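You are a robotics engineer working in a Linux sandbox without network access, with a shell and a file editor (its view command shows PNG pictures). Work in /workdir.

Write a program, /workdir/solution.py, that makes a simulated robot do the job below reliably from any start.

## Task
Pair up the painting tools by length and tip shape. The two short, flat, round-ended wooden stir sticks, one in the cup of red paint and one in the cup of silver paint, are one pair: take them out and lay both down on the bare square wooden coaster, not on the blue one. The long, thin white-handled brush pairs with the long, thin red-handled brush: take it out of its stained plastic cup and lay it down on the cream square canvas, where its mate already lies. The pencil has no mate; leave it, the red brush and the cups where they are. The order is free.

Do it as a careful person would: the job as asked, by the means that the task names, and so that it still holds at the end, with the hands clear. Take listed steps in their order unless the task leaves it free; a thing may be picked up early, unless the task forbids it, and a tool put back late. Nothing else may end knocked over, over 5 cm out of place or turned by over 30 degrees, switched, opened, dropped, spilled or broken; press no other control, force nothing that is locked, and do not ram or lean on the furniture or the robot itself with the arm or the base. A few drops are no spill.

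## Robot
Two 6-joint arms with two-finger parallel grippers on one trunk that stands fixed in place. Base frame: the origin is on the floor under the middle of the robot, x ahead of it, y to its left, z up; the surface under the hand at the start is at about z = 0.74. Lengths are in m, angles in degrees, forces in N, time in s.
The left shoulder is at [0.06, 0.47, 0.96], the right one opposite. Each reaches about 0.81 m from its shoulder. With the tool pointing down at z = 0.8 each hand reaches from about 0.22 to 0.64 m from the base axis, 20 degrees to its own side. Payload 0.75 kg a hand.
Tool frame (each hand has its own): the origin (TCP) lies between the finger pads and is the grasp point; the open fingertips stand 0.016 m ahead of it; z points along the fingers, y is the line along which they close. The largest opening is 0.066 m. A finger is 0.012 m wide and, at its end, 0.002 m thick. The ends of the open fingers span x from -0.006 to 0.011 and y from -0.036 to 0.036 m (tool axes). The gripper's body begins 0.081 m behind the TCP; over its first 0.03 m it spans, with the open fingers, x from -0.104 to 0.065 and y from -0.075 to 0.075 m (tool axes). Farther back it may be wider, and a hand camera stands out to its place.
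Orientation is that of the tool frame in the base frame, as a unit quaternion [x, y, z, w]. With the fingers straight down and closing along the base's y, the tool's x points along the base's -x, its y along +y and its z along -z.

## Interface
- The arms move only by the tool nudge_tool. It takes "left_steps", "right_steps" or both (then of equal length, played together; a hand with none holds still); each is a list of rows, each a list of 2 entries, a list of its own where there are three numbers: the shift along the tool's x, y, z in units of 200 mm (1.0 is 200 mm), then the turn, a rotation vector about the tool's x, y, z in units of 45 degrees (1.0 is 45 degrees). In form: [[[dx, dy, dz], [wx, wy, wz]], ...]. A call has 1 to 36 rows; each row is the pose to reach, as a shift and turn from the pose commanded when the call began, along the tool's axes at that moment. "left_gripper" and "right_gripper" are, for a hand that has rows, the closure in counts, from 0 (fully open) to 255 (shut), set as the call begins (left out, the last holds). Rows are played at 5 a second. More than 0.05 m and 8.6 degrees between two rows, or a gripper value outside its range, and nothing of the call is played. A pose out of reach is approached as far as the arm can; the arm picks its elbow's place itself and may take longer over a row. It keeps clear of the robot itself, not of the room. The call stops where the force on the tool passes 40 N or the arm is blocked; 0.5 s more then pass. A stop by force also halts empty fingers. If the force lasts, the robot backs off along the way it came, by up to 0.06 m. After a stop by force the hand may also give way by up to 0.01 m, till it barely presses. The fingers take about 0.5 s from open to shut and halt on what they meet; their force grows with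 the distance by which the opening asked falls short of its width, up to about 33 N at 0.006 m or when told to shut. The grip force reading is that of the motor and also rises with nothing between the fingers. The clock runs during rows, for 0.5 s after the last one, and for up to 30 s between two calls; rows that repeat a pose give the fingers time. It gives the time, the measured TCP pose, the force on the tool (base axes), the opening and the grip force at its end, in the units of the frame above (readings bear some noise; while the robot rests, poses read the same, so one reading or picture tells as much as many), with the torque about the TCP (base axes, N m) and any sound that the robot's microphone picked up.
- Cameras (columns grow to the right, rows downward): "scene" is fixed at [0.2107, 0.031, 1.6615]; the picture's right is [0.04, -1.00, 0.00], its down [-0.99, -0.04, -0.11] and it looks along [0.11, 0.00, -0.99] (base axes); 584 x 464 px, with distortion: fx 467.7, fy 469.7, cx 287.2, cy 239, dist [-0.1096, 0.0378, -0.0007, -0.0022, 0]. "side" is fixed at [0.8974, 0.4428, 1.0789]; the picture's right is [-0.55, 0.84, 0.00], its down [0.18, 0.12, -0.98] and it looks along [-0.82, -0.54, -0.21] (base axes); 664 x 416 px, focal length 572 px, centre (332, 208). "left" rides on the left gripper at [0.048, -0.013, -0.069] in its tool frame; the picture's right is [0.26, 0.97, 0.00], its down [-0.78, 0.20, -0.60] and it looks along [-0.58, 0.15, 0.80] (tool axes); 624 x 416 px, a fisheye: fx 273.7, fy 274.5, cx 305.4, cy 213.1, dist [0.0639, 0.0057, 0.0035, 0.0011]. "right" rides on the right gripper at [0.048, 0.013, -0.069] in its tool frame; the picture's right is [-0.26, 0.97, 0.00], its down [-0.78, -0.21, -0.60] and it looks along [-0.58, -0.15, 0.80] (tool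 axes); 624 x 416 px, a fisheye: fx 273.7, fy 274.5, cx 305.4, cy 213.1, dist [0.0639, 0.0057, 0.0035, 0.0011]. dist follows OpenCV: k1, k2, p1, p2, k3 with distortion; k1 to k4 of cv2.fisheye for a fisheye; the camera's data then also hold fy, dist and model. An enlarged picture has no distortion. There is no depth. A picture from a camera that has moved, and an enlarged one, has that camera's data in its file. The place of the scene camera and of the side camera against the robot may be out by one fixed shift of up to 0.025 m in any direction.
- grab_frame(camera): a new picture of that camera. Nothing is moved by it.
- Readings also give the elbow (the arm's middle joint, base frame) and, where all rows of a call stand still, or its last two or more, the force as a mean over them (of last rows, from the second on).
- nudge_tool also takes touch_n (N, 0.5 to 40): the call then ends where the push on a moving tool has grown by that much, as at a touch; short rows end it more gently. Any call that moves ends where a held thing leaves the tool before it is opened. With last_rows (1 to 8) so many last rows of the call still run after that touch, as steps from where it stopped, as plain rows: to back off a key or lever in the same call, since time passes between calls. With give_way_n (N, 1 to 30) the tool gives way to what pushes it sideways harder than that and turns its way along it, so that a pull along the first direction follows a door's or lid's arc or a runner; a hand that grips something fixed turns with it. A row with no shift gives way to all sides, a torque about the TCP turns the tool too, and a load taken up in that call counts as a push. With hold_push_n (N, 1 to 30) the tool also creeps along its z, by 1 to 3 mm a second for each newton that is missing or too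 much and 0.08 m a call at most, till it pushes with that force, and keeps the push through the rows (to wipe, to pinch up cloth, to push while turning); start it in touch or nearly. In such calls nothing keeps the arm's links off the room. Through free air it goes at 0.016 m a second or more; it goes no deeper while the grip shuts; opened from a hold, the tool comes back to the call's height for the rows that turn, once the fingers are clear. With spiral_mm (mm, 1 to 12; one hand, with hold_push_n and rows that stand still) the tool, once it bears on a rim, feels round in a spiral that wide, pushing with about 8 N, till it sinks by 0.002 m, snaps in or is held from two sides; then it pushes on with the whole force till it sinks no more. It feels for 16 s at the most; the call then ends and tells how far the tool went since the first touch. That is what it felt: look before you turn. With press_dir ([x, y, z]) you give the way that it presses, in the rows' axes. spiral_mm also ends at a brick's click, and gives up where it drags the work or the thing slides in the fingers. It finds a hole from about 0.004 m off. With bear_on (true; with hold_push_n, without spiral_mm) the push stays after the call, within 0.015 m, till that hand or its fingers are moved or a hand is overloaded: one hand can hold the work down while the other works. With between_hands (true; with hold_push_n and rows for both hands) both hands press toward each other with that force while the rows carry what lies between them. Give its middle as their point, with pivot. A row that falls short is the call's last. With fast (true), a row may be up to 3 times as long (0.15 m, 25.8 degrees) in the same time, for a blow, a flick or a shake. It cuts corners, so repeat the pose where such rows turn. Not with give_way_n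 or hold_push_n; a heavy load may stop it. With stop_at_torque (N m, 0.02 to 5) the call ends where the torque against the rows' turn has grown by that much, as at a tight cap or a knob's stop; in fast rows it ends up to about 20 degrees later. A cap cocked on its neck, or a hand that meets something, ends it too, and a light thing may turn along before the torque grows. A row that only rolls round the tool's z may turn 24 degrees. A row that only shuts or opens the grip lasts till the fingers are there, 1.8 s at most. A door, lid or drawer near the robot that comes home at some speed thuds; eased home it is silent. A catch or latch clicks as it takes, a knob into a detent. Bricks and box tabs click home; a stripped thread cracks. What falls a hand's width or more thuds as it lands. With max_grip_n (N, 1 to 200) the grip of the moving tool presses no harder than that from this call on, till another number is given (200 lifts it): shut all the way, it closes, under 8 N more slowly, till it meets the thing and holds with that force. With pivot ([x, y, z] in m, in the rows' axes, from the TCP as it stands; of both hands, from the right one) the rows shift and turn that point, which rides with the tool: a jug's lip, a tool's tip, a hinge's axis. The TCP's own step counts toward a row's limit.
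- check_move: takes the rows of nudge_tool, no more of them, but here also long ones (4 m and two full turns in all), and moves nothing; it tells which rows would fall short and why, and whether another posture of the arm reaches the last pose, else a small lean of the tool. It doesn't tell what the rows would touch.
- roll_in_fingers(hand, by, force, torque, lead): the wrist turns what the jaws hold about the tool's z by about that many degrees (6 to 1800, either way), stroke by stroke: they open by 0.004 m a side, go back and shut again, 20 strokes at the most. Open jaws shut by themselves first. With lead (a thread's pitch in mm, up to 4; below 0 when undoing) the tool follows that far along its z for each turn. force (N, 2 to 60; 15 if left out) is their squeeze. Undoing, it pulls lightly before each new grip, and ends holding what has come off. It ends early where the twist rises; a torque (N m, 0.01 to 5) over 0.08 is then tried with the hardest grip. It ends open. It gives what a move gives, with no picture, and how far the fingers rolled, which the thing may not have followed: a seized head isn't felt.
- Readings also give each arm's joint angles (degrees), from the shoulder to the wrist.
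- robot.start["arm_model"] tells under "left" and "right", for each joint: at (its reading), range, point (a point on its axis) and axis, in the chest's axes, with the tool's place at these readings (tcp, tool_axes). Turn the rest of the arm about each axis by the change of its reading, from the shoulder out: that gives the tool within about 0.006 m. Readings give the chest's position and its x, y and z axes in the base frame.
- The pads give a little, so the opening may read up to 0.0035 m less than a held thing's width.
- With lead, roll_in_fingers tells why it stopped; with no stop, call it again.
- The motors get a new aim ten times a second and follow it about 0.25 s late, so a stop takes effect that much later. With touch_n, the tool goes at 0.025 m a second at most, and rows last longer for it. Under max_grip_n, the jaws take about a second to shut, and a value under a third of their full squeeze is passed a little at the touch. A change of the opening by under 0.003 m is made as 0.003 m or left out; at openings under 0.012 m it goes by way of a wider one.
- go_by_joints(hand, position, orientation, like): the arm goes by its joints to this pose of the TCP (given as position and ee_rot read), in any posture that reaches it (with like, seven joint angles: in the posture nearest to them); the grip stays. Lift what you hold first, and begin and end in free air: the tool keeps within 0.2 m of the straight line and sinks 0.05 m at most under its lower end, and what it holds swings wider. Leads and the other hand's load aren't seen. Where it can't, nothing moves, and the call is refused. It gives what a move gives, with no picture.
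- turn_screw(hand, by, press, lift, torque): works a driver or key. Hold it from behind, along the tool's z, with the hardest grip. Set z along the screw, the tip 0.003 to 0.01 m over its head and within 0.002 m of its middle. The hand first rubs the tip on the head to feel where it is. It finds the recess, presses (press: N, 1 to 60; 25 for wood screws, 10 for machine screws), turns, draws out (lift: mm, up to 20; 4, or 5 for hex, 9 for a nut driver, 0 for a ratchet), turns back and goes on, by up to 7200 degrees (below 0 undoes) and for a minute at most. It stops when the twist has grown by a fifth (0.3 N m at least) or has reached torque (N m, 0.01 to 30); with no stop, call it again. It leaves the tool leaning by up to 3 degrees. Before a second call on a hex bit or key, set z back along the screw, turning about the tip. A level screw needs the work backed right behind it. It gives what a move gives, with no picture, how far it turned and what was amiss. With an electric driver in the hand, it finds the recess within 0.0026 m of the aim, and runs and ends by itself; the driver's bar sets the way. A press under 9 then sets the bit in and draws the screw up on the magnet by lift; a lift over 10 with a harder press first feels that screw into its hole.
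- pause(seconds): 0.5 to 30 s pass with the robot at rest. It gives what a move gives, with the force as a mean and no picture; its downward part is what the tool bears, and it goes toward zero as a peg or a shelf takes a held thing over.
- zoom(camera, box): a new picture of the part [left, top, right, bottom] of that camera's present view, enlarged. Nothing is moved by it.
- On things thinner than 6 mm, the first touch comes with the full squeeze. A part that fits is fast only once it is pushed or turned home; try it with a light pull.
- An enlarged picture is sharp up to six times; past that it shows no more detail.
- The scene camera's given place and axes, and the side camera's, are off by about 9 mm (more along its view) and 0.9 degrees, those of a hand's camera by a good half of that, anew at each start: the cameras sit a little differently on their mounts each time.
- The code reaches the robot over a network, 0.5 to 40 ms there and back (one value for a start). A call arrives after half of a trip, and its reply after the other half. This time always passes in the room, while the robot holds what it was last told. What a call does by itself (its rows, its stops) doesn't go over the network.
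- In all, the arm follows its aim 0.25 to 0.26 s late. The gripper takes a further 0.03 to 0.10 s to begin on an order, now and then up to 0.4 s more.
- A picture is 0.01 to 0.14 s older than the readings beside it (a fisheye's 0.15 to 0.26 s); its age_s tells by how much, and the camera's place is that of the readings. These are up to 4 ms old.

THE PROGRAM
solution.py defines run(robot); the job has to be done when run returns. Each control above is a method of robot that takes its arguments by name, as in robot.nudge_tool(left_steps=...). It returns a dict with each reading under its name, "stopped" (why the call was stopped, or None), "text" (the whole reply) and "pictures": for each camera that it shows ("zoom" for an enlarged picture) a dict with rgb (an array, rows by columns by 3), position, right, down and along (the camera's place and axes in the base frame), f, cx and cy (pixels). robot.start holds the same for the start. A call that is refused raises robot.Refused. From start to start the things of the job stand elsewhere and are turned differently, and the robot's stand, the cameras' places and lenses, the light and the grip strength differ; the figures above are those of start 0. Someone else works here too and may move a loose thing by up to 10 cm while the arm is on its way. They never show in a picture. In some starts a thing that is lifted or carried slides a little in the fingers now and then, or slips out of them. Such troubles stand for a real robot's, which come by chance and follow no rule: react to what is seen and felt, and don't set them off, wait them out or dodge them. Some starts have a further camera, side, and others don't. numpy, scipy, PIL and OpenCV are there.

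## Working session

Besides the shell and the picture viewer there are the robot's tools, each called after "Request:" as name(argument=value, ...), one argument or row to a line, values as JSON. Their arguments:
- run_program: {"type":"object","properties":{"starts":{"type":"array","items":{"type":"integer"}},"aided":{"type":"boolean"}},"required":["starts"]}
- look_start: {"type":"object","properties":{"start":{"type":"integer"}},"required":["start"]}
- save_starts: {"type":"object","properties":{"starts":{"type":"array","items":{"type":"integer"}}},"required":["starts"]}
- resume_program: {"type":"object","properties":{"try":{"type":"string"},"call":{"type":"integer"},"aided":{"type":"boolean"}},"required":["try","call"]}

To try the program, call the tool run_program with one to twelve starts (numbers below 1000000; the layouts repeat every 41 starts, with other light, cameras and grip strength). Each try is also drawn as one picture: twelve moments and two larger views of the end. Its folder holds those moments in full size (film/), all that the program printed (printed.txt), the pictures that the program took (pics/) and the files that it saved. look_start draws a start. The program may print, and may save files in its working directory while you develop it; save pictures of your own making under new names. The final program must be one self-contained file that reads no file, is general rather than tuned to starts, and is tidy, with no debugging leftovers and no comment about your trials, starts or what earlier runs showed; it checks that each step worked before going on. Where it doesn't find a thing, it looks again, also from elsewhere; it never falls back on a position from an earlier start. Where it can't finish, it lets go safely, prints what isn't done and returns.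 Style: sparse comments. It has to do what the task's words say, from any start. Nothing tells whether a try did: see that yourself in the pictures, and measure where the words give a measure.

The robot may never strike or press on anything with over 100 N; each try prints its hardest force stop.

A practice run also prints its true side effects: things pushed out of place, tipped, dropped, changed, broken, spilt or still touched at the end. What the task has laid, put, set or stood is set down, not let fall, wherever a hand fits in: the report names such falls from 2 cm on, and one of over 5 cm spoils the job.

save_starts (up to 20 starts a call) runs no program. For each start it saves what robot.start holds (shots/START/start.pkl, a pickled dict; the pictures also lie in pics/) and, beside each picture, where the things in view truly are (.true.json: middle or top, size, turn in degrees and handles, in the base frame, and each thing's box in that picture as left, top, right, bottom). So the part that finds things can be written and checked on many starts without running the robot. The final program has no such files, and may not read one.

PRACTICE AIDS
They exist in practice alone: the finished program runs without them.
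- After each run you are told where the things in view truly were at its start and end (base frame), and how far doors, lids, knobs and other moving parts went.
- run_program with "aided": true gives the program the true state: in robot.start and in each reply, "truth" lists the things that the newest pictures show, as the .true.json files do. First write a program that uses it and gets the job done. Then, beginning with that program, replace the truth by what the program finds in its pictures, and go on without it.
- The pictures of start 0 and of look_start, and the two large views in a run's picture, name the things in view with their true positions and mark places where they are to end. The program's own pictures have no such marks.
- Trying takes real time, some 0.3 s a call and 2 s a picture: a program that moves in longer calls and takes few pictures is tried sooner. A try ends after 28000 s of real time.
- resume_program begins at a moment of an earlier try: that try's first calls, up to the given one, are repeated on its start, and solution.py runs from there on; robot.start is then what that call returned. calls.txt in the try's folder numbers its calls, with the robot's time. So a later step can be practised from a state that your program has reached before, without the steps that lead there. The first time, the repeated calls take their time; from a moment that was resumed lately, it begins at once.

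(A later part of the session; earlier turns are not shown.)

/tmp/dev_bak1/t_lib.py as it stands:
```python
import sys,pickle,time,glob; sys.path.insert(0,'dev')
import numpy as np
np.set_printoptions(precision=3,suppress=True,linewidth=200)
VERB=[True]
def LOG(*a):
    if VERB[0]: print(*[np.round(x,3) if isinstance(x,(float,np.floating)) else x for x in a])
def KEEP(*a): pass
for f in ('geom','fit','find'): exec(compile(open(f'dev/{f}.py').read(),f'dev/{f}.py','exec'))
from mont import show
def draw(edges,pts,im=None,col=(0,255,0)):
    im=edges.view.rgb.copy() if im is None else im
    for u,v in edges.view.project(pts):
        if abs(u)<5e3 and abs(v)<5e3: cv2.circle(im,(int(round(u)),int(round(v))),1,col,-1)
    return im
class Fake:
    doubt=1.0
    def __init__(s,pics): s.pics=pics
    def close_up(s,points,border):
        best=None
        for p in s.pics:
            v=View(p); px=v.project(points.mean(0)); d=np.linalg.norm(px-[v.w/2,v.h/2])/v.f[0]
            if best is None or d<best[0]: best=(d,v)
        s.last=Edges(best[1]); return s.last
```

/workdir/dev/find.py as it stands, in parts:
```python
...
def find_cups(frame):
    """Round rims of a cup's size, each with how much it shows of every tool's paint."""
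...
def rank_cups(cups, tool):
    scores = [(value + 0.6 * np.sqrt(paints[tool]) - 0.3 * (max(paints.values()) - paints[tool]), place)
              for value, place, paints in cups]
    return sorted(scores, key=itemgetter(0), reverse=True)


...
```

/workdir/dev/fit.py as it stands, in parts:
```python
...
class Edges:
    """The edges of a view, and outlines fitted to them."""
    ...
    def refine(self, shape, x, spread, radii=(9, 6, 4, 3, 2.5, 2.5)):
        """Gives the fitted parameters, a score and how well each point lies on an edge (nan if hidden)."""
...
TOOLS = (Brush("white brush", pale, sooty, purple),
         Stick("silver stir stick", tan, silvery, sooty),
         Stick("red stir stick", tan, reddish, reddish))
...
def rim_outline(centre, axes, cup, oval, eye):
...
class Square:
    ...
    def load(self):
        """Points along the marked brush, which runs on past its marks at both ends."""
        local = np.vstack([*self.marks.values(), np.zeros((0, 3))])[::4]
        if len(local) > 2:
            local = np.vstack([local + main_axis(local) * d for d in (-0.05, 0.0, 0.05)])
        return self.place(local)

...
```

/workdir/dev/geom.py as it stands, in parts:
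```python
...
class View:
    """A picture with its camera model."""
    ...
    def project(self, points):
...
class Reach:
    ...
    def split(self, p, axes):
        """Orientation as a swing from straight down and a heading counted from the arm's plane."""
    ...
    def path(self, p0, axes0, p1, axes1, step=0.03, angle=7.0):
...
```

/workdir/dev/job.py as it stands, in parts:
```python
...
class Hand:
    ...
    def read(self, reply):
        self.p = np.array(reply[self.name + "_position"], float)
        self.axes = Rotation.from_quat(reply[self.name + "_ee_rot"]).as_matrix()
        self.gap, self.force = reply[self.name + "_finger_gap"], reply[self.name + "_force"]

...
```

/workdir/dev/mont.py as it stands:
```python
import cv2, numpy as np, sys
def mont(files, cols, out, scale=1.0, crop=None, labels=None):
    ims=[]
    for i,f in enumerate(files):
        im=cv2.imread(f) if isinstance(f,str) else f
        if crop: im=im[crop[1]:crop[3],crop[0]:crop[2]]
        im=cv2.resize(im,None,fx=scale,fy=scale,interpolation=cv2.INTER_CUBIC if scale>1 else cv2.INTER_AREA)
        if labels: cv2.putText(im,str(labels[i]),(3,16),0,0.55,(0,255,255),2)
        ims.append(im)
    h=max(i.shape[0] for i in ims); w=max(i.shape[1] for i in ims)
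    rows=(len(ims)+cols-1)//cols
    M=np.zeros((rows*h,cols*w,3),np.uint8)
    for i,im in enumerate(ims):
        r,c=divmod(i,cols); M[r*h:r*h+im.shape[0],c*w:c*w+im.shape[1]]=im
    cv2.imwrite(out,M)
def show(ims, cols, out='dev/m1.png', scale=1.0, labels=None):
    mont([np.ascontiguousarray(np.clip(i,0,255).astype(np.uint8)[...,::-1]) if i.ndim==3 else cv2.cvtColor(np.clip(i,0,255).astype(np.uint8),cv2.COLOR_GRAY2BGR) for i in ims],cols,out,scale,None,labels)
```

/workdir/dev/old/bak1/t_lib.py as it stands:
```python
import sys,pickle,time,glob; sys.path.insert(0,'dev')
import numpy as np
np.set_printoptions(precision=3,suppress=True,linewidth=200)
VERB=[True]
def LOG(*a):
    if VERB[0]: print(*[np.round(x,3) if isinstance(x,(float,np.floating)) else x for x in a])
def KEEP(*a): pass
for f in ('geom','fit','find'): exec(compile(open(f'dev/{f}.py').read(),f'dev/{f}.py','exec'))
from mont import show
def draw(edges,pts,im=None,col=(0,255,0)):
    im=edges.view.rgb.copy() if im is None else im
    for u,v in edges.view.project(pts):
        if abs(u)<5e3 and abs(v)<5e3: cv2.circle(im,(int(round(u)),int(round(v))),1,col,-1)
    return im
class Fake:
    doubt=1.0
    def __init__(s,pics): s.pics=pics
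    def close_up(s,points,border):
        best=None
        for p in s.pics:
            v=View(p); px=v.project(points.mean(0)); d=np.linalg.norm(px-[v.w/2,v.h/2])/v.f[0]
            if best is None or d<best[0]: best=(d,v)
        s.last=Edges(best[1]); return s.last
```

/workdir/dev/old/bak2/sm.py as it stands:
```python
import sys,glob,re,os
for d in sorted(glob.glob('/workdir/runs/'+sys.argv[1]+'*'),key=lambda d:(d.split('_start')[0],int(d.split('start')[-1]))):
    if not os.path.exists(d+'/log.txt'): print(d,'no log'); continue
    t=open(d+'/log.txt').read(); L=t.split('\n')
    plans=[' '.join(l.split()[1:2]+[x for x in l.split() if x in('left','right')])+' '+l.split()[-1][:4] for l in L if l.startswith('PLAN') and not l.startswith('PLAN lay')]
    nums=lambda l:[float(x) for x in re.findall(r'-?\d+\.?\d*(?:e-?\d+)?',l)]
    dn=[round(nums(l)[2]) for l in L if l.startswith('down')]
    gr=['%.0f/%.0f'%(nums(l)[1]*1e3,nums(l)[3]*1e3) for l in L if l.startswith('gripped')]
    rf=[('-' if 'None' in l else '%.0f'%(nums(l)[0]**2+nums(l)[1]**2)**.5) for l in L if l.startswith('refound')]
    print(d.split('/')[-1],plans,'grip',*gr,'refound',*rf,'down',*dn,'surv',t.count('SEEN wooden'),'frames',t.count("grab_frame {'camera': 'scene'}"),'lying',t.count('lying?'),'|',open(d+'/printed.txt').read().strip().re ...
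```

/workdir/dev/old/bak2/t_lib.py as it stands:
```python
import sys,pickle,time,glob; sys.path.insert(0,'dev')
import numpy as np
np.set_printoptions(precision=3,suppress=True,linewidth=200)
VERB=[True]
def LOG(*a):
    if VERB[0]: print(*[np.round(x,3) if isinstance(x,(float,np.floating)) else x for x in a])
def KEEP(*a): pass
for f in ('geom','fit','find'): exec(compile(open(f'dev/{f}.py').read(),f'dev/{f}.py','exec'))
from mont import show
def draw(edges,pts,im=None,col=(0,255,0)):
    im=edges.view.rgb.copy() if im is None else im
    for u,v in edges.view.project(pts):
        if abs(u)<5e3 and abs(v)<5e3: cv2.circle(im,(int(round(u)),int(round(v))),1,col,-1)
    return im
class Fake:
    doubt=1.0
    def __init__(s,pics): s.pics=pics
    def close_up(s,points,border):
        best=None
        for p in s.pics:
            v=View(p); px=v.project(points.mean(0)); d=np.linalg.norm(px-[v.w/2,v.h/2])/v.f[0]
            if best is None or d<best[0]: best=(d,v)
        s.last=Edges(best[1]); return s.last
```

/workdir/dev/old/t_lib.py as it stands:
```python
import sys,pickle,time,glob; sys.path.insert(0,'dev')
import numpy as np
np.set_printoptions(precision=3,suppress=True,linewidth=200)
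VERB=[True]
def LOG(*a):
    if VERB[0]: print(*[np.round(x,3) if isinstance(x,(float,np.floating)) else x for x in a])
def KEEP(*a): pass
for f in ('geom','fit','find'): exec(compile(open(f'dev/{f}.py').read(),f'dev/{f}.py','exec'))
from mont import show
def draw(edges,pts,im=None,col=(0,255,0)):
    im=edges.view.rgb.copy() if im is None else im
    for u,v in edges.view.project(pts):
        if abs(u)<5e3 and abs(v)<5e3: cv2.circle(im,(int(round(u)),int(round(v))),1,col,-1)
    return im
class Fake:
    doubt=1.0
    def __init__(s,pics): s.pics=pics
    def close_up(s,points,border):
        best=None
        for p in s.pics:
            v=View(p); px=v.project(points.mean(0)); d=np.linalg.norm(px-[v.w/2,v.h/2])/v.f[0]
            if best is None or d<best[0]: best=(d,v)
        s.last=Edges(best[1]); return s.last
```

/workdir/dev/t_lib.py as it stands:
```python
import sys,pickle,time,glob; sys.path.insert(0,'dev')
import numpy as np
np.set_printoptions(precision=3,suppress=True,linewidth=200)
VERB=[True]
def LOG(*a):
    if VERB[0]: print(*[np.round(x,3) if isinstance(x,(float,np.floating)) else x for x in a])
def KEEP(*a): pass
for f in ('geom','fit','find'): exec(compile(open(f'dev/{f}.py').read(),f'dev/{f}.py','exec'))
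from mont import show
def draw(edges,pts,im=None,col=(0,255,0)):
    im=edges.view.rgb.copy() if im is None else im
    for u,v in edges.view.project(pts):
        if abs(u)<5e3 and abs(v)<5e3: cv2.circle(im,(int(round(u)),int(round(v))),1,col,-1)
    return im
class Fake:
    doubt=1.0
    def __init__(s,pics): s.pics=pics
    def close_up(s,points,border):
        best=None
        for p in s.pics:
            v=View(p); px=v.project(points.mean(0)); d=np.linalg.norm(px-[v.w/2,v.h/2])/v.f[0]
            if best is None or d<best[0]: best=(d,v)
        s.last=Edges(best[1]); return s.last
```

Request:
run_program(
  starts=[89,90,91,92,94,95,96,97,98,99],
)

```text
start 89: the program ran to its end; ended at 154 s after 98 calls; force stops 0; side effects: none; picture: runs/045_start89/film.png
truly, at the start (base frame, m): red stir stick middle [0.296, 0.039, 0.791], turned -45.0 degrees; square coaster middle [0.516, -0.047, 0.743], turned 63.0 degrees; silver stir stick middle [0.333, -0.127, 0.791], turned 11.0 degrees; art brush middle [0.504, 0.158, 0.814], turned 110.0 degrees; stretched canvas middle [0.31, 0.25, 0.758], turned -90.0 degrees; silver paint cup middle [0.33, -0.11, 0.768], turned -90.0 degrees; red paint cup middle [0.31, 0.05, 0.768], turned -30.0 degrees; craft brush middle [0.348, 0.25, 0.78], turned -90.0 degrees; pencil middle [0.3, -0.2, 0.744], turned -90.0 degrees; gold paint flip lid middle [0.532, 0.346, 0.836], turned to -0.0 degrees (shut 0.0, open 150.0); gold paint cap middle [0.532, 0.346, 0.824], turned -1.0 degrees; stained cup middle [0.48, 0.15, 0.771], turned -90.0 degrees; sponge middle [0.495, -0.225, 0.756]; gold paint bottle middle [0.532, 0.346, 0.784], turned -1.0 degrees; pearl paint flip lid middle [0.557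, 0.402, 0.836], turned to -0.0 degrees (shut 0.0, open 150.0); pearl paint cap middle [0.557, 0.402, 0.824], turned -5.0 degrees
truly, at the end (base frame, m): red stir stick middle [0.528, -0.029, 0.747], turned -129.0 degrees; square coaster middle [0.512, -0.041, 0.743], turned 63.0 degrees; silver stir stick middle [0.504, -0.056, 0.747], turned -109.0 degrees; art brush middle [0.306, 0.21, 0.78], turned 77.0 degrees; stretched canvas middle [0.31, 0.25, 0.758], turned -90.0 degrees; black paint flip lid middle [0.455, -0.735, 0.836], turned to -0.0 degrees (shut 0.0, open 150.0); black paint cap middle [0.455, -0.735, 0.824], turned -115.0 degrees; white paint flip lid middle [0.501, -0.7, 0.836], turned to -0.0 degrees (shut 0.0, open 150.0); white paint cap middle [0.501, -0.7, 0.824], turned -101.0 degrees; blue paint flip lid middle [0.547, -0.665, 0.836], turned to -0.0 degrees (shut 0.0, open 150.0); black paint bottle middle [0.455, -0.735, 0.784], turned -115.0 degrees; blue paint cap middle [0.547, -0.665, 0.824], turned -87.0 degrees; kitchen scale tare button middle [0.458, -0.44, 0.759], slid to -0.0 (shut 0.0, open 0.002); white paint bottle middle [0.501, -0.7, 0.784], turned -101.0 degrees; round blank middle [0.505, -0.555, 0.743], turned -90.0 degrees; blue paint bottle middle [0.547, -0.665, 0.784], turned -87.0 degrees
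truly, parts that move: gold paint flip lid turns from 0 (shut) to 150 (open) degrees: -0 at the start, -0 to -0 on the way, -0 at the end; pearl paint flip lid turns from 0 (shut) to 150 (open) degrees: -0 at the start, -0 to -0 on the way, -0 at the end; black paint flip lid turns from 0 (shut) to 150 (open) degrees: -0 at the start, -0 to -0 on the way, -0 at the end; kitchen scale tare button slides from 0 (shut) to 2 (open) mm: -0 at the start, -0 to -0 on the way, -0 at the end; white paint flip lid turns from 0 (shut) to 150 (open) degrees: -0 at the start, -0 to -0 on the way, -0 at the end; blue paint flip lid turns from 0 (shut) to 150 (open) degrees: -0 at the start, -0 to -0 on the way, -0 at the end

start 90: the program ran to its end; ended at 160 s after 104 calls; force stops 0; side effects: none; picture: runs/045_start90/film.png
truly, at the start (base frame, m): red stir stick middle [0.346, -0.011, 0.791], turned -45.0 degrees; square coaster middle [0.567, -0.103, 0.743], turned -15.0 degrees; silver stir stick middle [0.383, -0.177, 0.791], turned 11.0 degrees; art brush middle [0.554, 0.108, 0.814], turned 110.0 degrees; stretched canvas middle [0.36, 0.2, 0.758], turned -90.0 degrees; craft brush middle [0.398, 0.2, 0.78], turned -90.0 degrees; stained cup middle [0.53, 0.1, 0.771], turned -90.0 degrees; red paint cup middle [0.36, 0.0, 0.768], turned -30.0 degrees; gold paint flip lid middle [0.582, 0.296, 0.836], turned to -0.0 degrees (shut 0.0, open 150.0); gold paint cap middle [0.582, 0.296, 0.824], turned -1.0 degrees; silver paint cup middle [0.38, -0.16, 0.768], turned -90.0 degrees; gold paint bottle middle [0.582, 0.296, 0.784], turned -1.0 degrees; pearl paint flip lid middle [0.607, 0.352, 0.836], turned to -0.0 degrees (shut 0.0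, open 150.0); pearl paint cap middle [0.607, 0.352, 0.824], turned -5.0 degrees; pencil middle [0.35, -0.25, 0.744], turned -90.0 degrees; pearl paint bottle middle [0.607, 0.352, 0.784], turned -5.0 degrees
truly, at the end (base frame, m): red stir stick middle [0.562, -0.093, 0.747], turned -100.0 degrees; square coaster middle [0.566, -0.103, 0.743], turned -15.0 degrees; silver stir stick middle [0.557, -0.116, 0.747], turned -102.0 degrees; art brush middle [0.346, 0.163, 0.78], turned 73.0 degrees; stretched canvas middle [0.36, 0.199, 0.758], turned -90.0 degrees; black paint flip lid middle [0.505, -0.785, 0.836], turned to -0.0 degrees (shut 0.0, open 150.0); black paint cap middle [0.505, -0.785, 0.824], turned -115.0 degrees; kitchen scale tare button middle [0.508, -0.49, 0.759], slid to -0.0 (shut 0.0, open 0.002); white paint flip lid middle [0.551, -0.75, 0.836], turned to -0.0 degrees (shut 0.0, open 150.0); white paint cap middle [0.551, -0.75, 0.824], turned -101.0 degrees; black paint bottle middle [0.505, -0.785, 0.784], turned -115.0 degrees; blue paint flip lid middle [0.597, -0.715, 0.836], turned to -0.0 degrees (shut 0.0, open 150.0); round blank middle [0.555, -0.605, 0.743], turned -90.0 degrees; blue paint cap middle [0.597, -0.715, 0.824], turned -87.0 degrees; white paint bottle middle [0.551, -0.75, 0.784], turned -101.0 degrees; blue paint bottle middle [0.597, -0.715, 0.784], turned -87.0 degrees
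truly, parts that move: gold paint flip lid turns from 0 (shut) to 150 (open) degrees: -0 at the start, -0 to -0 on the way, -0 at the end; pearl paint flip lid turns from 0 (shut) to 150 (open) degrees: -0 at the start, -0 to -0 on the way, -0 at the end; black paint flip lid turns from 0 (shut) to 150 (open) degrees: -0 at the start, -0 to -0 on the way, -0 at the end; white paint flip lid turns from 0 (shut) to 150 (open) degrees: -0 at the start, -0 to -0 on the way, -0 at the end; kitchen scale tare button slides from 0 (shut) to 2 (open) mm: -0 at the start, -0 to -0 on the way, -0 at the end; blue paint flip lid turns from 0 (shut) to 150 (open) degrees: -0 at the start, -0 to -0 on the way, -0 at the end

start 91: the program ran to its end; ended at 156 s after 116 calls; force stops 0; side effects: none; picture: runs/045_start91/film.png
truly, at the start (base frame, m): red stir stick middle [0.296, 0.039, 0.791], turned -45.0 degrees; square coaster middle [0.477, -0.005, 0.743], turned 38.0 degrees; silver stir stick middle [0.333, -0.127, 0.791], turned 11.0 degrees; art brush middle [0.504, 0.158, 0.814], turned 110.0 degrees; stretched canvas middle [0.31, 0.25, 0.758], turned -90.0 degrees; gold paint flip lid middle [0.532, 0.346, 0.836], turned to -0.0 degrees (shut 0.0, open 150.0); gold paint cap middle [0.532, 0.346, 0.824], turned -1.0 degrees; pearl paint flip lid middle [0.557, 0.402, 0.836], turned to -0.0 degrees (shut 0.0, open 150.0); pearl paint cap middle [0.557, 0.402, 0.824], turned -5.0 degrees; gold paint bottle middle [0.532, 0.346, 0.784], turned -1.0 degrees; pearl paint bottle middle [0.557, 0.402, 0.784], turned -5.0 degrees; silver paint cup middle [0.33, -0.11, 0.768], turned -90.0 degrees; craft brush middle [0.348, 0.25,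 0.78], turned -90.0 degrees; red paint cup middle [0.31, 0.05, 0.768], turned -30.0 degrees; stained cup middle [0.48, 0.15, 0.771], turned -90.0 degrees; pencil middle [0.3, -0.2, 0.744], turned -90.0 degrees
truly, at the end (base frame, m): red stir stick middle [0.475, 0.013, 0.747], turned -107.0 degrees; square coaster middle [0.478, -0.001, 0.743], turned 38.0 degrees; silver stir stick middle [0.471, -0.02, 0.747], turned -105.0 degrees; art brush middle [0.303, 0.215, 0.78], turned 78.0 degrees; stretched canvas middle [0.31, 0.251, 0.758], turned -90.0 degrees; black paint flip lid middle [0.455, -0.735, 0.836], turned to -0.0 degrees (shut 0.0, open 150.0); black paint cap middle [0.455, -0.735, 0.824], turned -115.0 degrees; white paint flip lid middle [0.501, -0.7, 0.836], turned to -0.0 degrees (shut 0.0, open 150.0); white paint cap middle [0.501, -0.7, 0.824], turned -101.0 degrees; blue paint flip lid middle [0.547, -0.665, 0.836], turned to -0.0 degrees (shut 0.0, open 150.0); black paint bottle middle [0.455, -0.735, 0.784], turned -115.0 degrees; blue paint cap middle [0.547, -0.665, 0.824], turned -87.0 degrees; kitchen scale tare button middle [0.458, -0.44, 0.759], slid to -0.0 (shut 0.0, open 0.002); white paint bottle middle [0.501, -0.7, 0.784], turned -101.0 degrees; round blank middle [0.505, -0.555, 0.743], turned -90.0 degrees; pearl paint flip lid middle [0.557, 0.402, 0.836], turned to -0.0 degrees (shut 0.0, open 150.0)
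truly, parts that move: gold paint flip lid turns from 0 (shut) to 150 (open) degrees: -0 at the start, -0 to -0 on the way, -0 at the end; pearl paint flip lid turns from 0 (shut) to 150 (open) degrees: -0 at the start, -0 to -0 on the way, -0 at the end; black paint flip lid turns from 0 (shut) to 150 (open) degrees: -0 at the start, -0 to -0 on the way, -0 at the end; white paint flip lid turns from 0 (shut) to 150 (open) degrees: -0 at the start, -0 to -0 on the way, -0 at the end; blue paint flip lid turns from 0 (shut) to 150 (open) degrees: -0 at the start, -0 to -0 on the way, -0 at the end; kitchen scale tare button slides from 0 (shut) to 2 (open) mm: -0 at the start, -0 to -0 on the way, -0 at the end

start 92: the program ran to its end; ended at 160 s after 108 calls; force stops 0; side effects: none; picture: runs/045_start92/film.png
truly, at the start (base frame, m): red stir stick middle [0.296, 0.039, 0.791], turned -45.0 degrees; square coaster middle [0.496, -0.013, 0.743], turned -127.0 degrees; silver stir stick middle [0.333, -0.127, 0.791], turned 11.0 degrees; art brush middle [0.504, 0.158, 0.814], turned 110.0 degrees; stretched canvas middle [0.31, 0.25, 0.758], turned -90.0 degrees; craft brush middle [0.348, 0.25, 0.78], turned -90.0 degrees; gold paint flip lid middle [0.532, 0.346, 0.836], turned to -0.0 degrees (shut 0.0, open 150.0); gold paint cap middle [0.532, 0.346, 0.824], turned -1.0 degrees; silver paint cup middle [0.33, -0.11, 0.768], turned -90.0 degrees; stained cup middle [0.48, 0.15, 0.771], turned -90.0 degrees; red paint cup middle [0.31, 0.05, 0.768], turned -30.0 degrees; pearl paint flip lid middle [0.557, 0.402, 0.836], turned to -0.0 degrees (shut 0.0, open 150.0); gold paint bottle middle [0.532, 0.346, 0.784], turned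 -1.0 degrees; pearl paint cap middle [0.557, 0.402, 0.824], turned -5.0 degrees; pencil middle [0.3, -0.2, 0.744], turned -90.0 degrees; pearl paint bottle middle [0.557, 0.402, 0.784], turned -5.0 degrees
truly, at the end (base frame, m): red stir stick middle [0.482, 0.008, 0.747], turned -104.0 degrees; square coaster middle [0.491, -0.022, 0.743], turned -126.0 degrees; silver stir stick middle [0.498, -0.025, 0.747], turned -91.0 degrees; art brush middle [0.298, 0.193, 0.78], turned -76.0 degrees; stretched canvas middle [0.31, 0.252, 0.758], turned -90.0 degrees; black paint flip lid middle [0.455, -0.735, 0.836], turned to -0.0 degrees (shut 0.0, open 150.0); black paint cap middle [0.455, -0.735, 0.824], turned -115.0 degrees; white paint flip lid middle [0.501, -0.7, 0.836], turned to -0.0 degrees (shut 0.0, open 150.0); white paint cap middle [0.501, -0.7, 0.824], turned -101.0 degrees; blue paint flip lid middle [0.547, -0.665, 0.836], turned to -0.0 degrees (shut 0.0, open 150.0); black paint bottle middle [0.455, -0.735, 0.784], turned -115.0 degrees; blue paint cap middle [0.547, -0.665, 0.824], turned -87.0 degrees; kitchen scale tare button middle [0.458, -0.44, 0.759], slid to -0.0 (shut 0.0, open 0.002); white paint bottle middle [0.501, -0.7, 0.784], turned -101.0 degrees; round blank middle [0.505, -0.555, 0.743], turned -90.0 degrees; blue paint bottle middle [0.547, -0.665, 0.784], turned -87.0 degrees
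truly, parts that move: gold paint flip lid turns from 0 (shut) to 150 (open) degrees: -0 at the start, -0 to -0 on the way, -0 at the end; pearl paint flip lid turns from 0 (shut) to 150 (open) degrees: -0 at the start, -0 to -0 on the way, -0 at the end; black paint flip lid turns from 0 (shut) to 150 (open) degrees: -0 at the start, -0 to -0 on the way, -0 at the end; white paint flip lid turns from 0 (shut) to 150 (open) degrees: -0 at the start, -0 to -0 on the way, -0 at the end; kitchen scale tare button slides from 0 (shut) to 2 (open) mm: -0 at the start, -0 to -0 on the way, -0 at the end; blue paint flip lid turns from 0 (shut) to 150 (open) degrees: -0 at the start, -0 to -0 on the way, -0 at the end

start 94: the program ran to its end; ended at 175 s after 111 calls; force stops 0; side effects: none; picture: runs/045_start94/film.png
truly, at the start (base frame, m): red stir stick middle [0.296, 0.039, 0.791], turned -45.0 degrees; square coaster middle [0.499, 0.035, 0.743], turned 167.0 degrees; silver stir stick middle [0.333, -0.127, 0.791], turned 11.0 degrees; art brush middle [0.504, 0.158, 0.814], turned 110.0 degrees; stretched canvas middle [0.31, 0.25, 0.758], turned -90.0 degrees; craft brush middle [0.347, 0.25, 0.78], turned -90.0 degrees; silver paint cup middle [0.33, -0.11, 0.768], turned -90.0 degrees; gold paint flip lid middle [0.532, 0.346, 0.836], turned to -0.0 degrees (shut 0.0, open 150.0); red paint cup middle [0.31, 0.05, 0.768], turned -30.0 degrees; gold paint cap middle [0.532, 0.346, 0.824], turned -1.0 degrees; pencil middle [0.3, -0.2, 0.744], turned -90.0 degrees; stained cup middle [0.48, 0.15, 0.771], turned -90.0 degrees; pearl paint flip lid middle [0.557, 0.402, 0.836], turned to -0.0 degrees (shut 0.0, open 150.0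); pearl paint cap middle [0.557, 0.402, 0.824], turned -5.0 degrees; gold paint bottle middle [0.532, 0.346, 0.784], turned -1.0 degrees; pearl paint bottle middle [0.557, 0.402, 0.784], turned -5.0 degrees
truly, at the end (base frame, m): red stir stick middle [0.492, 0.047, 0.747], turned -78.0 degrees; square coaster middle [0.495, 0.04, 0.743], turned 167.0 degrees; silver stir stick middle [0.508, 0.029, 0.747], turned -67.0 degrees; art brush middle [0.315, 0.21, 0.78], turned -82.0 degrees; stretched canvas middle [0.31, 0.249, 0.758], turned -90.0 degrees; black paint flip lid middle [0.455, -0.735, 0.836], turned to -0.0 degrees (shut 0.0, open 150.0); black paint cap middle [0.455, -0.735, 0.824], turned -115.0 degrees; white paint flip lid middle [0.501, -0.7, 0.836], turned to -0.0 degrees (shut 0.0, open 150.0); white paint cap middle [0.501, -0.7, 0.824], turned -101.0 degrees; blue paint flip lid middle [0.547, -0.665, 0.836], turned to -0.0 degrees (shut 0.0, open 150.0); black paint bottle middle [0.455, -0.735, 0.784], turned -115.0 degrees; blue paint cap middle [0.547, -0.665, 0.824], turned -87.0 degrees; kitchen scale tare button middle [0.458, -0.44, 0.759], slid to -0.0 (shut 0.0, open 0.002); white paint bottle middle [0.501, -0.7, 0.784], turned -101.0 degrees; round blank middle [0.505, -0.555, 0.743], turned -90.0 degrees; blue paint bottle middle [0.547, -0.665, 0.784], turned -87.0 degrees
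truly, parts that move: gold paint flip lid turns from 0 (shut) to 150 (open) degrees: -0 at the start, -0 to -0 on the way, -0 at the end; pearl paint flip lid turns from 0 (shut) to 150 (open) degrees: -0 at the start, -0 to -0 on the way, -0 at the end; black paint flip lid turns from 0 (shut) to 150 (open) degrees: -0 at the start, -0 to -0 on the way, -0 at the end; white paint flip lid turns from 0 (shut) to 150 (open) degrees: -0 at the start, -0 to -0 on the way, -0 at the end; kitchen scale tare button slides from 0 (shut) to 2 (open) mm: -0 at the start, -0 to -0 on the way, -0 at the end; blue paint flip lid turns from 0 (shut) to 150 (open) degrees: -0 at the start, -0 to -0 on the way, -0 at the end

start 95: the program ran to its end; ended at 146 s after 93 calls; force stops 0; side effects: none; picture: runs/045_start95/film.png
truly, at the start (base frame, m): red stir stick middle [0.296, -0.011, 0.791], turned -45.0 degrees; square coaster middle [0.579, -0.06, 0.743], turned -34.0 degrees; silver stir stick middle [0.333, -0.177, 0.791], turned 11.0 degrees; art brush middle [0.504, 0.108, 0.814], turned 110.0 degrees; stretched canvas middle [0.31, 0.2, 0.758], turned -90.0 degrees; silver paint cup middle [0.33, -0.16, 0.768], turned -90.0 degrees; pencil middle [0.3, -0.25, 0.744], turned -90.0 degrees; sponge middle [0.495, -0.275, 0.756]; red paint cup middle [0.31, 0.0, 0.768], turned -30.0 degrees; craft brush middle [0.348, 0.2, 0.78], turned -90.0 degrees; sanding block middle [0.595, -0.275, 0.755], turned -86.0 degrees; stained cup middle [0.48, 0.1, 0.771], turned -90.0 degrees; kitchen scale middle [0.523, -0.445, 0.749], turned -90.0 degrees; kitchen scale tare button middle [0.458, -0.49, 0.759], slid to -0.0 (shut 0.0, open 0.002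); gold paint flip lid middle [0.532, 0.296, 0.836], turned to -0.0 degrees (shut 0.0, open 150.0); gold paint cap middle [0.532, 0.296, 0.824], turned -1.0 degrees
truly, at the end (base frame, m): red stir stick middle [0.574, -0.087, 0.747], turned -84.0 degrees; square coaster middle [0.576, -0.072, 0.743], turned -33.0 degrees; silver stir stick middle [0.573, -0.06, 0.747], turned -81.0 degrees; art brush middle [0.302, 0.162, 0.78], turned 81.0 degrees; stretched canvas middle [0.31, 0.2, 0.758], turned -90.0 degrees; black paint flip lid middle [0.455, -0.785, 0.836], turned to -0.0 degrees (shut 0.0, open 150.0); kitchen scale tare button middle [0.458, -0.49, 0.759], slid to -0.0 (shut 0.0, open 0.002); black paint cap middle [0.455, -0.785, 0.824], turned -115.0 degrees; white paint flip lid middle [0.501, -0.75, 0.836], turned to -0.0 degrees (shut 0.0, open 150.0); white paint cap middle [0.501, -0.75, 0.824], turned -101.0 degrees; blue paint flip lid middle [0.547, -0.715, 0.836], turned to -0.0 degrees (shut 0.0, open 150.0); blue paint cap middle [0.547, -0.715, 0.824], turned -87.0 degrees; round blank middle [0.505, -0.605, 0.743], turned -90.0 degrees; black paint bottle middle [0.455, -0.785, 0.784], turned -115.0 degrees; white paint bottle middle [0.501, -0.75, 0.784], turned -101.0 degrees; blue paint bottle middle [0.547, -0.715, 0.784], turned -87.0 degrees
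truly, parts that move: kitchen scale tare button slides from 0 (shut) to 2 (open) mm: -0 at the start, -0 to -0 on the way, -0 at the end; gold paint flip lid turns from 0 (shut) to 150 (open) degrees: -0 at the start, -0 to -0 on the way, -0 at the end; black paint flip lid turns from 0 (shut) to 150 (open) degrees: -0 at the start, -0 to -0 on the way, -0 at the end; pearl paint flip lid turns from 0 (shut) to 150 (open) degrees: -0 at the start, -0 to -0 on the way, -0 at the end; white paint flip lid turns from 0 (shut) to 150 (open) degrees: -0 at the start, -0 to -0 on the way, -0 at the end; blue paint flip lid turns from 0 (shut) to 150 (open) degrees: -0 at the start, -0 to -0 on the way, -0 at the end

start 96: the program ran to its end; ended at 148 s after 94 calls; force stops 0; side effects: none; picture: runs/045_start96/film.png
truly, at the start (base frame, m): red stir stick middle [0.346, 0.039, 0.791], turned -45.0 degrees; square coaster middle [0.571, -0.049, 0.743], turned 42.0 degrees; silver stir stick middle [0.383, -0.127, 0.791], turned 11.0 degrees; art brush middle [0.554, 0.158, 0.814], turned 110.0 degrees; stretched canvas middle [0.36, 0.25, 0.758], turned -90.0 degrees; silver paint cup middle [0.38, -0.11, 0.768], turned -90.0 degrees; red paint cup middle [0.36, 0.05, 0.768], turned -30.0 degrees; craft brush middle [0.398, 0.25, 0.78], turned -90.0 degrees; pencil middle [0.35, -0.2, 0.744], turned -90.0 degrees; stained cup middle [0.53, 0.15, 0.771], turned -90.0 degrees; gold paint flip lid middle [0.582, 0.346, 0.836], turned to -0.0 degrees (shut 0.0, open 150.0); gold paint cap middle [0.582, 0.346, 0.824], turned -1.0 degrees; sponge middle [0.545, -0.225, 0.756]
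truly, at the end (base frame, m): red stir stick middle [0.567, -0.039, 0.747], turned -87.0 degrees; square coaster middle [0.567, -0.056, 0.743], turned 42.0 degrees; silver stir stick middle [0.573, -0.063, 0.747], turned -75.0 degrees; art brush middle [0.362, 0.206, 0.78], turned 93.0 degrees; stretched canvas middle [0.359, 0.253, 0.758], turned -90.0 degrees; black paint flip lid middle [0.505, -0.735, 0.836], turned to -0.0 degrees (shut 0.0, open 150.0); black paint cap middle [0.505, -0.735, 0.824], turned -115.0 degrees; white paint flip lid middle [0.551, -0.7, 0.836], turned to -0.0 degrees (shut 0.0, open 150.0); white paint cap middle [0.551, -0.7, 0.824], turned -101.0 degrees; black paint bottle middle [0.505, -0.735, 0.784], turned -115.0 degrees; kitchen scale tare button middle [0.508, -0.44, 0.759], slid to -0.0 (shut 0.0, open 0.002); blue paint flip lid middle [0.597, -0.665, 0.836], turned to -0.0 degrees (shut 0.0, open 150.0); blue paint cap middle [0.597, -0.665, 0.824], turned -87.0 degrees; white paint bottle middle [0.551, -0.7, 0.784], turned -101.0 degrees; round blank middle [0.555, -0.555, 0.743], turned -90.0 degrees; blue paint bottle middle [0.597, -0.665, 0.784], turned -87.0 degrees
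truly, parts that move: gold paint flip lid turns from 0 (shut) to 150 (open) degrees: -0 at the start, -0 to -0 on the way, -0 at the end; kitchen scale tare button slides from 0 (shut) to 2 (open) mm: -0 at the start, -0 to -0 on the way, -0 at the end; pearl paint flip lid turns from 0 (shut) to 150 (open) degrees: -0 at the start, -0 to -0 on the way, -0 at the end; black paint flip lid turns from 0 (shut) to 150 (open) degrees: -0 at the start, -0 to -0 on the way, -0 at the end; white paint flip lid turns from 0 (shut) to 150 (open) degrees: -0 at the start, -0 to -0 on the way, -0 at the end; blue paint flip lid turns from 0 (shut) to 150 (open) degrees: -0 at the start, -0 to -0 on the way, -0 at the end

start 97: the program ran to its end; ended at 158 s after 108 calls; force stops 0; side effects: none; picture: runs/045_start97/film.png
truly, at the start (base frame, m): red stir stick middle [0.346, 0.039, 0.791], turned -45.0 degrees; square coaster middle [0.593, -0.097, 0.743], turned 77.0 degrees; silver stir stick middle [0.383, -0.127, 0.791], turned 11.0 degrees; art brush middle [0.554, 0.158, 0.814], turned 110.0 degrees; stretched canvas middle [0.36, 0.25, 0.758], turned -90.0 degrees; silver paint cup middle [0.38, -0.11, 0.768], turned -90.0 degrees; pencil middle [0.35, -0.2, 0.744], turned -90.0 degrees; red paint cup middle [0.36, 0.05, 0.768], turned -30.0 degrees; craft brush middle [0.397, 0.25, 0.78], turned -90.0 degrees; sponge middle [0.545, -0.225, 0.756]; stained cup middle [0.53, 0.15, 0.771], turned -90.0 degrees; gold paint flip lid middle [0.582, 0.346, 0.836], turned to -0.0 degrees (shut 0.0, open 150.0); gold paint cap middle [0.582, 0.346, 0.824], turned -1.0 degrees; sanding block middle [0.645, -0.225, 0.755], turned -86.0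 degrees; gold paint bottle middle [0.582, 0.346, 0.784], turned -1.0 degrees; pearl paint flip lid middle [0.607, 0.402, 0.836], turned to -0.0 degrees (shut 0.0, open 150.0)
truly, at the end (base frame, m): red stir stick middle [0.593, -0.092, 0.747], turned -85.0 degrees; square coaster middle [0.593, -0.099, 0.743], turned 78.0 degrees; silver stir stick middle [0.588, -0.115, 0.747], turned -87.0 degrees; art brush middle [0.368, 0.209, 0.78], turned -78.0 degrees; stretched canvas middle [0.359, 0.252, 0.758], turned -90.0 degrees; black paint flip lid middle [0.505, -0.735, 0.836], turned to -0.0 degrees (shut 0.0, open 150.0); black paint cap middle [0.505, -0.735, 0.824], turned -115.0 degrees; white paint flip lid middle [0.551, -0.7, 0.836], turned to -0.0 degrees (shut 0.0, open 150.0); white paint cap middle [0.551, -0.7, 0.824], turned -101.0 degrees; black paint bottle middle [0.505, -0.735, 0.784], turned -115.0 degrees; kitchen scale tare button middle [0.508, -0.44, 0.759], slid to -0.0 (shut 0.0, open 0.002); blue paint flip lid middle [0.597, -0.665, 0.836], turned to -0.0 degrees (shut 0.0, open 150.0); blue paint cap middle [0.597, -0.665, 0.824], turned -87.0 degrees; white paint bottle middle [0.551, -0.7, 0.784], turned -101.0 degrees; round blank middle [0.555, -0.555, 0.743], turned -90.0 degrees; blue paint bottle middle [0.597, -0.665, 0.784], turned -87.0 degrees
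truly, parts that move: gold paint flip lid turns from 0 (shut) to 150 (open) degrees: -0 at the start, -0 to -0 on the way, -0 at the end; pearl paint flip lid turns from 0 (shut) to 150 (open) degrees: -0 at the start, -0 to -0 on the way, -0 at the end; black paint flip lid turns from 0 (shut) to 150 (open) degrees: -0 at the start, -0 to -0 on the way, -0 at the end; white paint flip lid turns from 0 (shut) to 150 (open) degrees: -0 at the start, -0 to -0 on the way, -0 at the end; kitchen scale tare button slides from 0 (shut) to 2 (open) mm: -0 at the start, -0 to -0 on the way, -0 at the end; blue paint flip lid turns from 0 (shut) to 150 (open) degrees: -0 at the start, -0 to -0 on the way, -0 at the end

start 98: the program ran to its end; ended at 151 s after 95 calls; force stops 0; side effects: none; picture: runs/045_start98/film.png
truly, at the start (base frame, m): red stir stick middle [0.346, 0.039, 0.791], turned -45.0 degrees; square coaster middle [0.492, -0.013, 0.743], turned 156.0 degrees; silver stir stick middle [0.383, -0.127, 0.791], turned 11.0 degrees; art brush middle [0.554, 0.158, 0.814], turned 110.0 degrees; stretched canvas middle [0.36, 0.25, 0.758], turned -90.0 degrees; craft brush middle [0.398, 0.25, 0.78], turned -90.0 degrees; silver paint cup middle [0.38, -0.11, 0.768], turned -90.0 degrees; red paint cup middle [0.36, 0.05, 0.768], turned -30.0 degrees; stained cup middle [0.53, 0.15, 0.771], turned -90.0 degrees; pencil middle [0.35, -0.2, 0.744], turned -90.0 degrees; gold paint flip lid middle [0.582, 0.346, 0.836], turned to -0.0 degrees (shut 0.0, open 150.0); gold paint cap middle [0.582, 0.346, 0.824], turned -1.0 degrees; gold paint bottle middle [0.582, 0.346, 0.784], turned -1.0 degrees; pearl paint flip lid middle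 [0.607, 0.402, 0.836], turned to -0.0 degrees (shut 0.0, open 150.0); sponge middle [0.545, -0.225, 0.756]; pearl paint cap middle [0.607, 0.402, 0.824], turned -5.0 degrees
truly, at the end (base frame, m): red stir stick middle [0.475, -0.001, 0.747], turned -172.0 degrees; square coaster middle [0.495, -0.013, 0.743], turned 157.0 degrees; silver stir stick middle [0.505, -0.013, 0.747], turned -2.0 degrees; art brush middle [0.353, 0.288, 0.78], turned 99.0 degrees; stretched canvas middle [0.359, 0.252, 0.758], turned -90.0 degrees; black paint flip lid middle [0.505, -0.735, 0.836], turned to -0.0 degrees (shut 0.0, open 150.0); black paint cap middle [0.505, -0.735, 0.824], turned -115.0 degrees; white paint flip lid middle [0.551, -0.7, 0.836], turned to -0.0 degrees (shut 0.0, open 150.0); white paint cap middle [0.551, -0.7, 0.824], turned -101.0 degrees; black paint bottle middle [0.505, -0.735, 0.784], turned -115.0 degrees; blue paint flip lid middle [0.597, -0.665, 0.836], turned to -0.0 degrees (shut 0.0, open 150.0); kitchen scale tare button middle [0.508, -0.44, 0.759], slid to -0.0 (shut 0.0, open 0.002); blue paint cap middle [0.597, -0.665, 0.824], turned -87.0 degrees; white paint bottle middle [0.551, -0.7, 0.784], turned -101.0 degrees; round blank middle [0.555, -0.555, 0.743], turned -90.0 degrees; blue paint bottle middle [0.597, -0.665, 0.784], turned -87.0 degrees
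truly, parts that move: gold paint flip lid turns from 0 (shut) to 150 (open) degrees: -0 at the start, -0 to -0 on the way, -0 at the end; pearl paint flip lid turns from 0 (shut) to 150 (open) degrees: -0 at the start, -0 to -0 on the way, -0 at the end; black paint flip lid turns from 0 (shut) to 150 (open) degrees: -0 at the start, -0 to -0 on the way, -0 at the end; kitchen scale tare button slides from 0 (shut) to 2 (open) mm: -0 at the start, -0 to -0 on the way, -0 at the end; white paint flip lid turns from 0 (shut) to 150 (open) degrees: -0 at the start, -0 to -0 on the way, -0 at the end; blue paint flip lid turns from 0 (shut) to 150 (open) degrees: -0 at the start, -0 to -0 on the way, -0 at the end

start 99: the program ran to its end; ended at 159 s after 106 calls; force stops 0; side effects: none; picture: runs/045_start99/film.png
truly, at the start (base frame, m): red stir stick middle [0.296, -0.011, 0.791], turned -45.0 degrees; square coaster middle [0.451, -0.039, 0.743], turned -78.0 degrees; silver stir stick middle [0.333, -0.177, 0.791], turned 11.0 degrees; art brush middle [0.504, 0.108, 0.814], turned 110.0 degrees; stretched canvas middle [0.31, 0.2, 0.758], turned -90.0 degrees; craft brush middle [0.348, 0.2, 0.78], turned -90.0 degrees; gold paint flip lid middle [0.532, 0.296, 0.836], turned to -0.0 degrees (shut 0.0, open 150.0); gold paint cap middle [0.532, 0.296, 0.824], turned -1.0 degrees; silver paint cup middle [0.33, -0.16, 0.768], turned -90.0 degrees; stained cup middle [0.48, 0.1, 0.771], turned -90.0 degrees; pearl paint flip lid middle [0.557, 0.352, 0.836], turned to -0.0 degrees (shut 0.0, open 150.0); gold paint bottle middle [0.532, 0.296, 0.784], turned -1.0 degrees; pearl paint cap middle [0.557, 0.352, 0.824], turned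 -5.0 degrees; pencil middle [0.3, -0.25, 0.744], turned -90.0 degrees; red paint cup middle [0.31, 0.0, 0.768], turned -30.0 degrees; pearl paint bottle middle [0.557, 0.352, 0.784], turned -5.0 degrees
truly, at the end (base frame, m): red stir stick middle [0.461, -0.044, 0.747], turned -9.0 degrees; square coaster middle [0.453, -0.041, 0.743], turned -78.0 degrees; silver stir stick middle [0.436, -0.043, 0.747], turned -5.0 degrees; art brush middle [0.304, 0.164, 0.78], turned 77.0 degrees; stretched canvas middle [0.31, 0.198, 0.758], turned -90.0 degrees; kitchen scale tare button middle [0.458, -0.49, 0.759], slid to -0.0 (shut 0.0, open 0.002); white paint flip lid middle [0.501, -0.75, 0.836], turned to -0.0 degrees (shut 0.0, open 150.0); white paint cap middle [0.501, -0.75, 0.824], turned -101.0 degrees; blue paint flip lid middle [0.547, -0.715, 0.836], turned to -0.0 degrees (shut 0.0, open 150.0); blue paint cap middle [0.547, -0.715, 0.824], turned -87.0 degrees; round blank middle [0.505, -0.605, 0.743], turned -90.0 degrees; white paint bottle middle [0.501, -0.75, 0.784], turned -101.0 degrees; blue paint bottle middle [0.547, -0.715, 0.784], turned -87.0 degrees; kitchen scale middle [0.523, -0.445, 0.749], turned -90.0 degrees; red paint tube middle [0.624, 0.61, 0.83], turned 173.0 degrees; pearl paint flip lid middle [0.557, 0.352, 0.836], turned to -0.0 degrees (shut 0.0, open 150.0)
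truly, parts that move: gold paint flip lid turns from 0 (shut) to 150 (open) degrees: -0 at the start, -0 to -0 on the way, -0 at the end; pearl paint flip lid turns from 0 (shut) to 150 (open) degrees: -0 at the start, -0 to -0 on the way, -0 at the end; black paint flip lid turns from 0 (shut) to 150 (open) degrees: -0 at the start, -0 to -0 on the way, -0 at the end; kitchen scale tare button slides from 0 (shut) to 2 (open) mm: -0 at the start, -0 to -0 on the way, -0 at the end; white paint flip lid turns from 0 (shut) to 150 (open) degrees: -0 at the start, -0 to -0 on the way, -0 at the end; blue paint flip lid turns from 0 (shut) to 150 (open) degrees: -0 at the start, -0 to -0 on the way, -0 at the end
```

```bash
cd /workdir && python3 dev/sm.py 045; cat runs/045*/printed.txt; cat > dev/t_cupmove.py <<'E'
exec(open('dev/t_lib.py').read())
VERB[0]=False
import os
for d in sorted(glob.glob('runs/'+sys.argv[1]+'*')):
    if not os.path.exists(d+'/log.pkl'): continue
    A=pickle.load(open(d+'/log.pkl','rb'))
    F=[k for k in A if k['cam']=='scene' and not k['zoom']]
    fr=[Edges(View(k['pic'])) for k in (F[0],F[-1])]
    cups=[find_cups(f) for f in fr]; out=[]
    for tool in TOOLS:
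        p0=rank_cups(cups[0],tool)[0][1]
        rim=lambda x,_: rim_outline(p0+x[:3],np.eye(3),tool.cup,np.zeros(2),fr[0].view.origin)
        p1=min((c[1] for c in cups[1] if c[0]>0.4),key=lambda p:np.linalg.norm(p-p0))
        xs=[f.refine(rim,np.r_[p-p0],np.array([0.05,0.05,1e-4]),(3,2.5,2.5))[0] for f,p in zip(fr,(p0,p1))]
        out.append('%s %.1f'%(tool.name.split()[0],np.linalg.norm(xs[1]-xs[0])*1e3))
    print(d,*out)
E
python3 dev/t_cupmove.py 045; python3 dev/t_cupmove.py 044
```

```text
045_start89 surv 4 frames 4  | white l 66/50/0.0/0.0/0.028 c0.67 g5.4/50/1 rf11 dn-4  | silver r 62/20/0.0/0.0/0.028 c1.44 g6.8/20/0 rf7 dn2  | red l 50/20/0.0/0.0/0.028 c0.78 g8.8/25/6 rf18 dn2
045_start90 surv 4 frames 4  | white NOPLAN(0)  | silver r 62/20/0.0/0.0/0.028 c1.18 g7.3/22/0 rf10 dn0  | white l 74/50/0.0/0.0/0.028 c0.92 g4.7/55/-1 rf4 dn-0  | red r 46/20/0.0/0.0/0.028 c1.50 g8.8/26/7 rf6 dn1
045_start91 surv 4 frames 4  | white l 70/50/0.0/0.0/0.028 c0.93 g5.4/46/1 rf13 dn-3  | silver r 62/20/0.0/0.0/0.028 c0.59 g7.2/20/-1 rf12 dn-2  | red l 66/20/0.0/0.0/0.028 c0.29 g8.6/24/6 rf5 dn2
045_start92 surv 4 frames 4  | white l 66/50/0.0/0.0/0.028 c0.73 g5.1/46/0 rf25 dn-5  | silver r 58/20/0.0/0.0/0.028 c0.39 g9.0/27/4 rf10 dn2  | red l 58/20/0.0/0.0/0.028 c1.04 g6.7/23/0 rf14 dn-2
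045_start94 surv 5 frames 5  | white l 70/50/0.0/0.0/0.028 c0.65 g7.2/54/6 rf2 dn-1  | silver r 58/20/0.0/0.0/0.028 c0.37 g8.6/27/4 rf3 dn2  | red l 62/20/0.0/0.0/0.028 c0.38 g8.6/22/9 rf- rf2 dn1
045_start95 surv 4 frames 4  | white l 70/50/0.0/0.0/0.028 c0.73 g5.2/44/2 rf7 dn-3  | silver r 54/20/0.0/0.0/0.028 c1.59 g8.7/24/4 rf8 dn2  | red r 46/20/0.0/0.0/0.028 c1.08 g7.3/18/-2 rf6 dn2
045_start96 surv 4 frames 4  | white l 62/50/0.0/0.0/0.028 c0.94 g4.8/51/-3 rf6 dn-6  | silver r 58/20/0.0/0.0/0.028 c4.13 g7.0/20/-1 rf7 dn1  | red r 34/20/0.0/0.0/0.028 c5.55 g8.6/19/-3 rf4 dn4
045_start97 surv 4 frames 4  | white l 66/50/0.0/0.0/0.028 c1.00 g5.3/52/-1 rf7 dn-6  | silver r 62/20/0.0/0.0/0.028 c4.86 g8.9/17/7 rf8 dn2  | red r 34/20/0.0/0.0/0.028 c4.08 g7.9/19/-3 rf11 dn-0
045_start98 surv 4 frames 4  | white l 70/50/0.0/0.0/0.028 c0.80 g5.9/48/3 rf3 dn-6  | silver r 66/20/0.0/0.0/0.028 c1.27 g7.0/20/1 rf5 dn2  | red l 66/20/0.0/0.0/0.028 c0.84 g7.3/21/1 rf6 dn-3
045_start99 surv 4 frames 4  | white l 74/50/0.0/0.0/0.028 c0.85 g4.9/48/-0 rf7 dn-3  | silver r 62/20/0.0/0.0/0.028 c1.15 g8.7/18/4 rf5 dn0  | red r 46/20/0.0/0.0/0.028 c1.39 g8.7/21/4 rf9 dn1
runs/045_start89 white 6.4 silver 2.7 red 1.0
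runs/045_start90 white 3.8 silver 1.6 red 1.1
runs/045_start91 white 2.4 silver 5.1 red 1.7
runs/045_start92 white 2.6 silver 6.5 red 5.2
runs/045_start94 white 1.6 silver 1.5 red 2.2
runs/045_start95 white 0.4 silver 4.0 red 2.9
runs/045_start96 white 0.7 silver 1.2 red 0.8
runs/045_start97 white 4.0 silver 4.9 red 4.7
runs/045_start98 white 1.8 silver 7.7 red 4.0
runs/045_start99 white 4.9 silver 2.0 red 0.5
runs/044_start14 white 0.8 silver 2.8 red 1.9
runs/044_start19 white 0.9 silver 5.2 red 5.4
runs/044_start21 white 4.5 silver 1.8 red 2.4
runs/044_start23 white 1.1 silver 3.6 red 7.9
runs/044_start27 white 3.5 silver 15.8 red 3.6
runs/044_start5 white 3.3 silver 7.0 red 3.9
runs/044_start55 white 2.0 silver 17.4 red 3.0
runs/044_start68 white 1.1 silver 8.7 red 2.5
```

```bash
cd /workdir && cat > dev/t_x.py <<'E'
exec(open('dev/t_lib.py').read())
VERB[0]=False
ims=[]
for d in ('044_start55','044_start27','045_start98'):
    A=pickle.load(open(f'runs/{d}/log.pkl','rb'))
    F=[k for k in A if k['cam']=='scene' and not k['zoom']]
    fr=[Edges(View(k['pic'])) for k in (F[0],F[-1])]
    p0=rank_cups(find_cups(fr[0]),TOOLS[1])[0][1]
    u,v=fr[0].view.project(p0).astype(int)
    for f in fr: ims.append(cv2.resize(f.view.rgb[v-35:v+35,u-35:u+35],None,fx=6,fy=6,interpolation=cv2.INTER_CUBIC).clip(0,255))
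show(ims,4,scale=0.8)
E
python3 dev/t_x.py; grep -n "silver" runs/044_start55/*.txt | grep -v log.txt | cut -c1-300 | head; ls runs/044_start55
```

```text
calls.txt
film
film.png
log.pkl
log.txt
pics
printed.txt
solution.py
```

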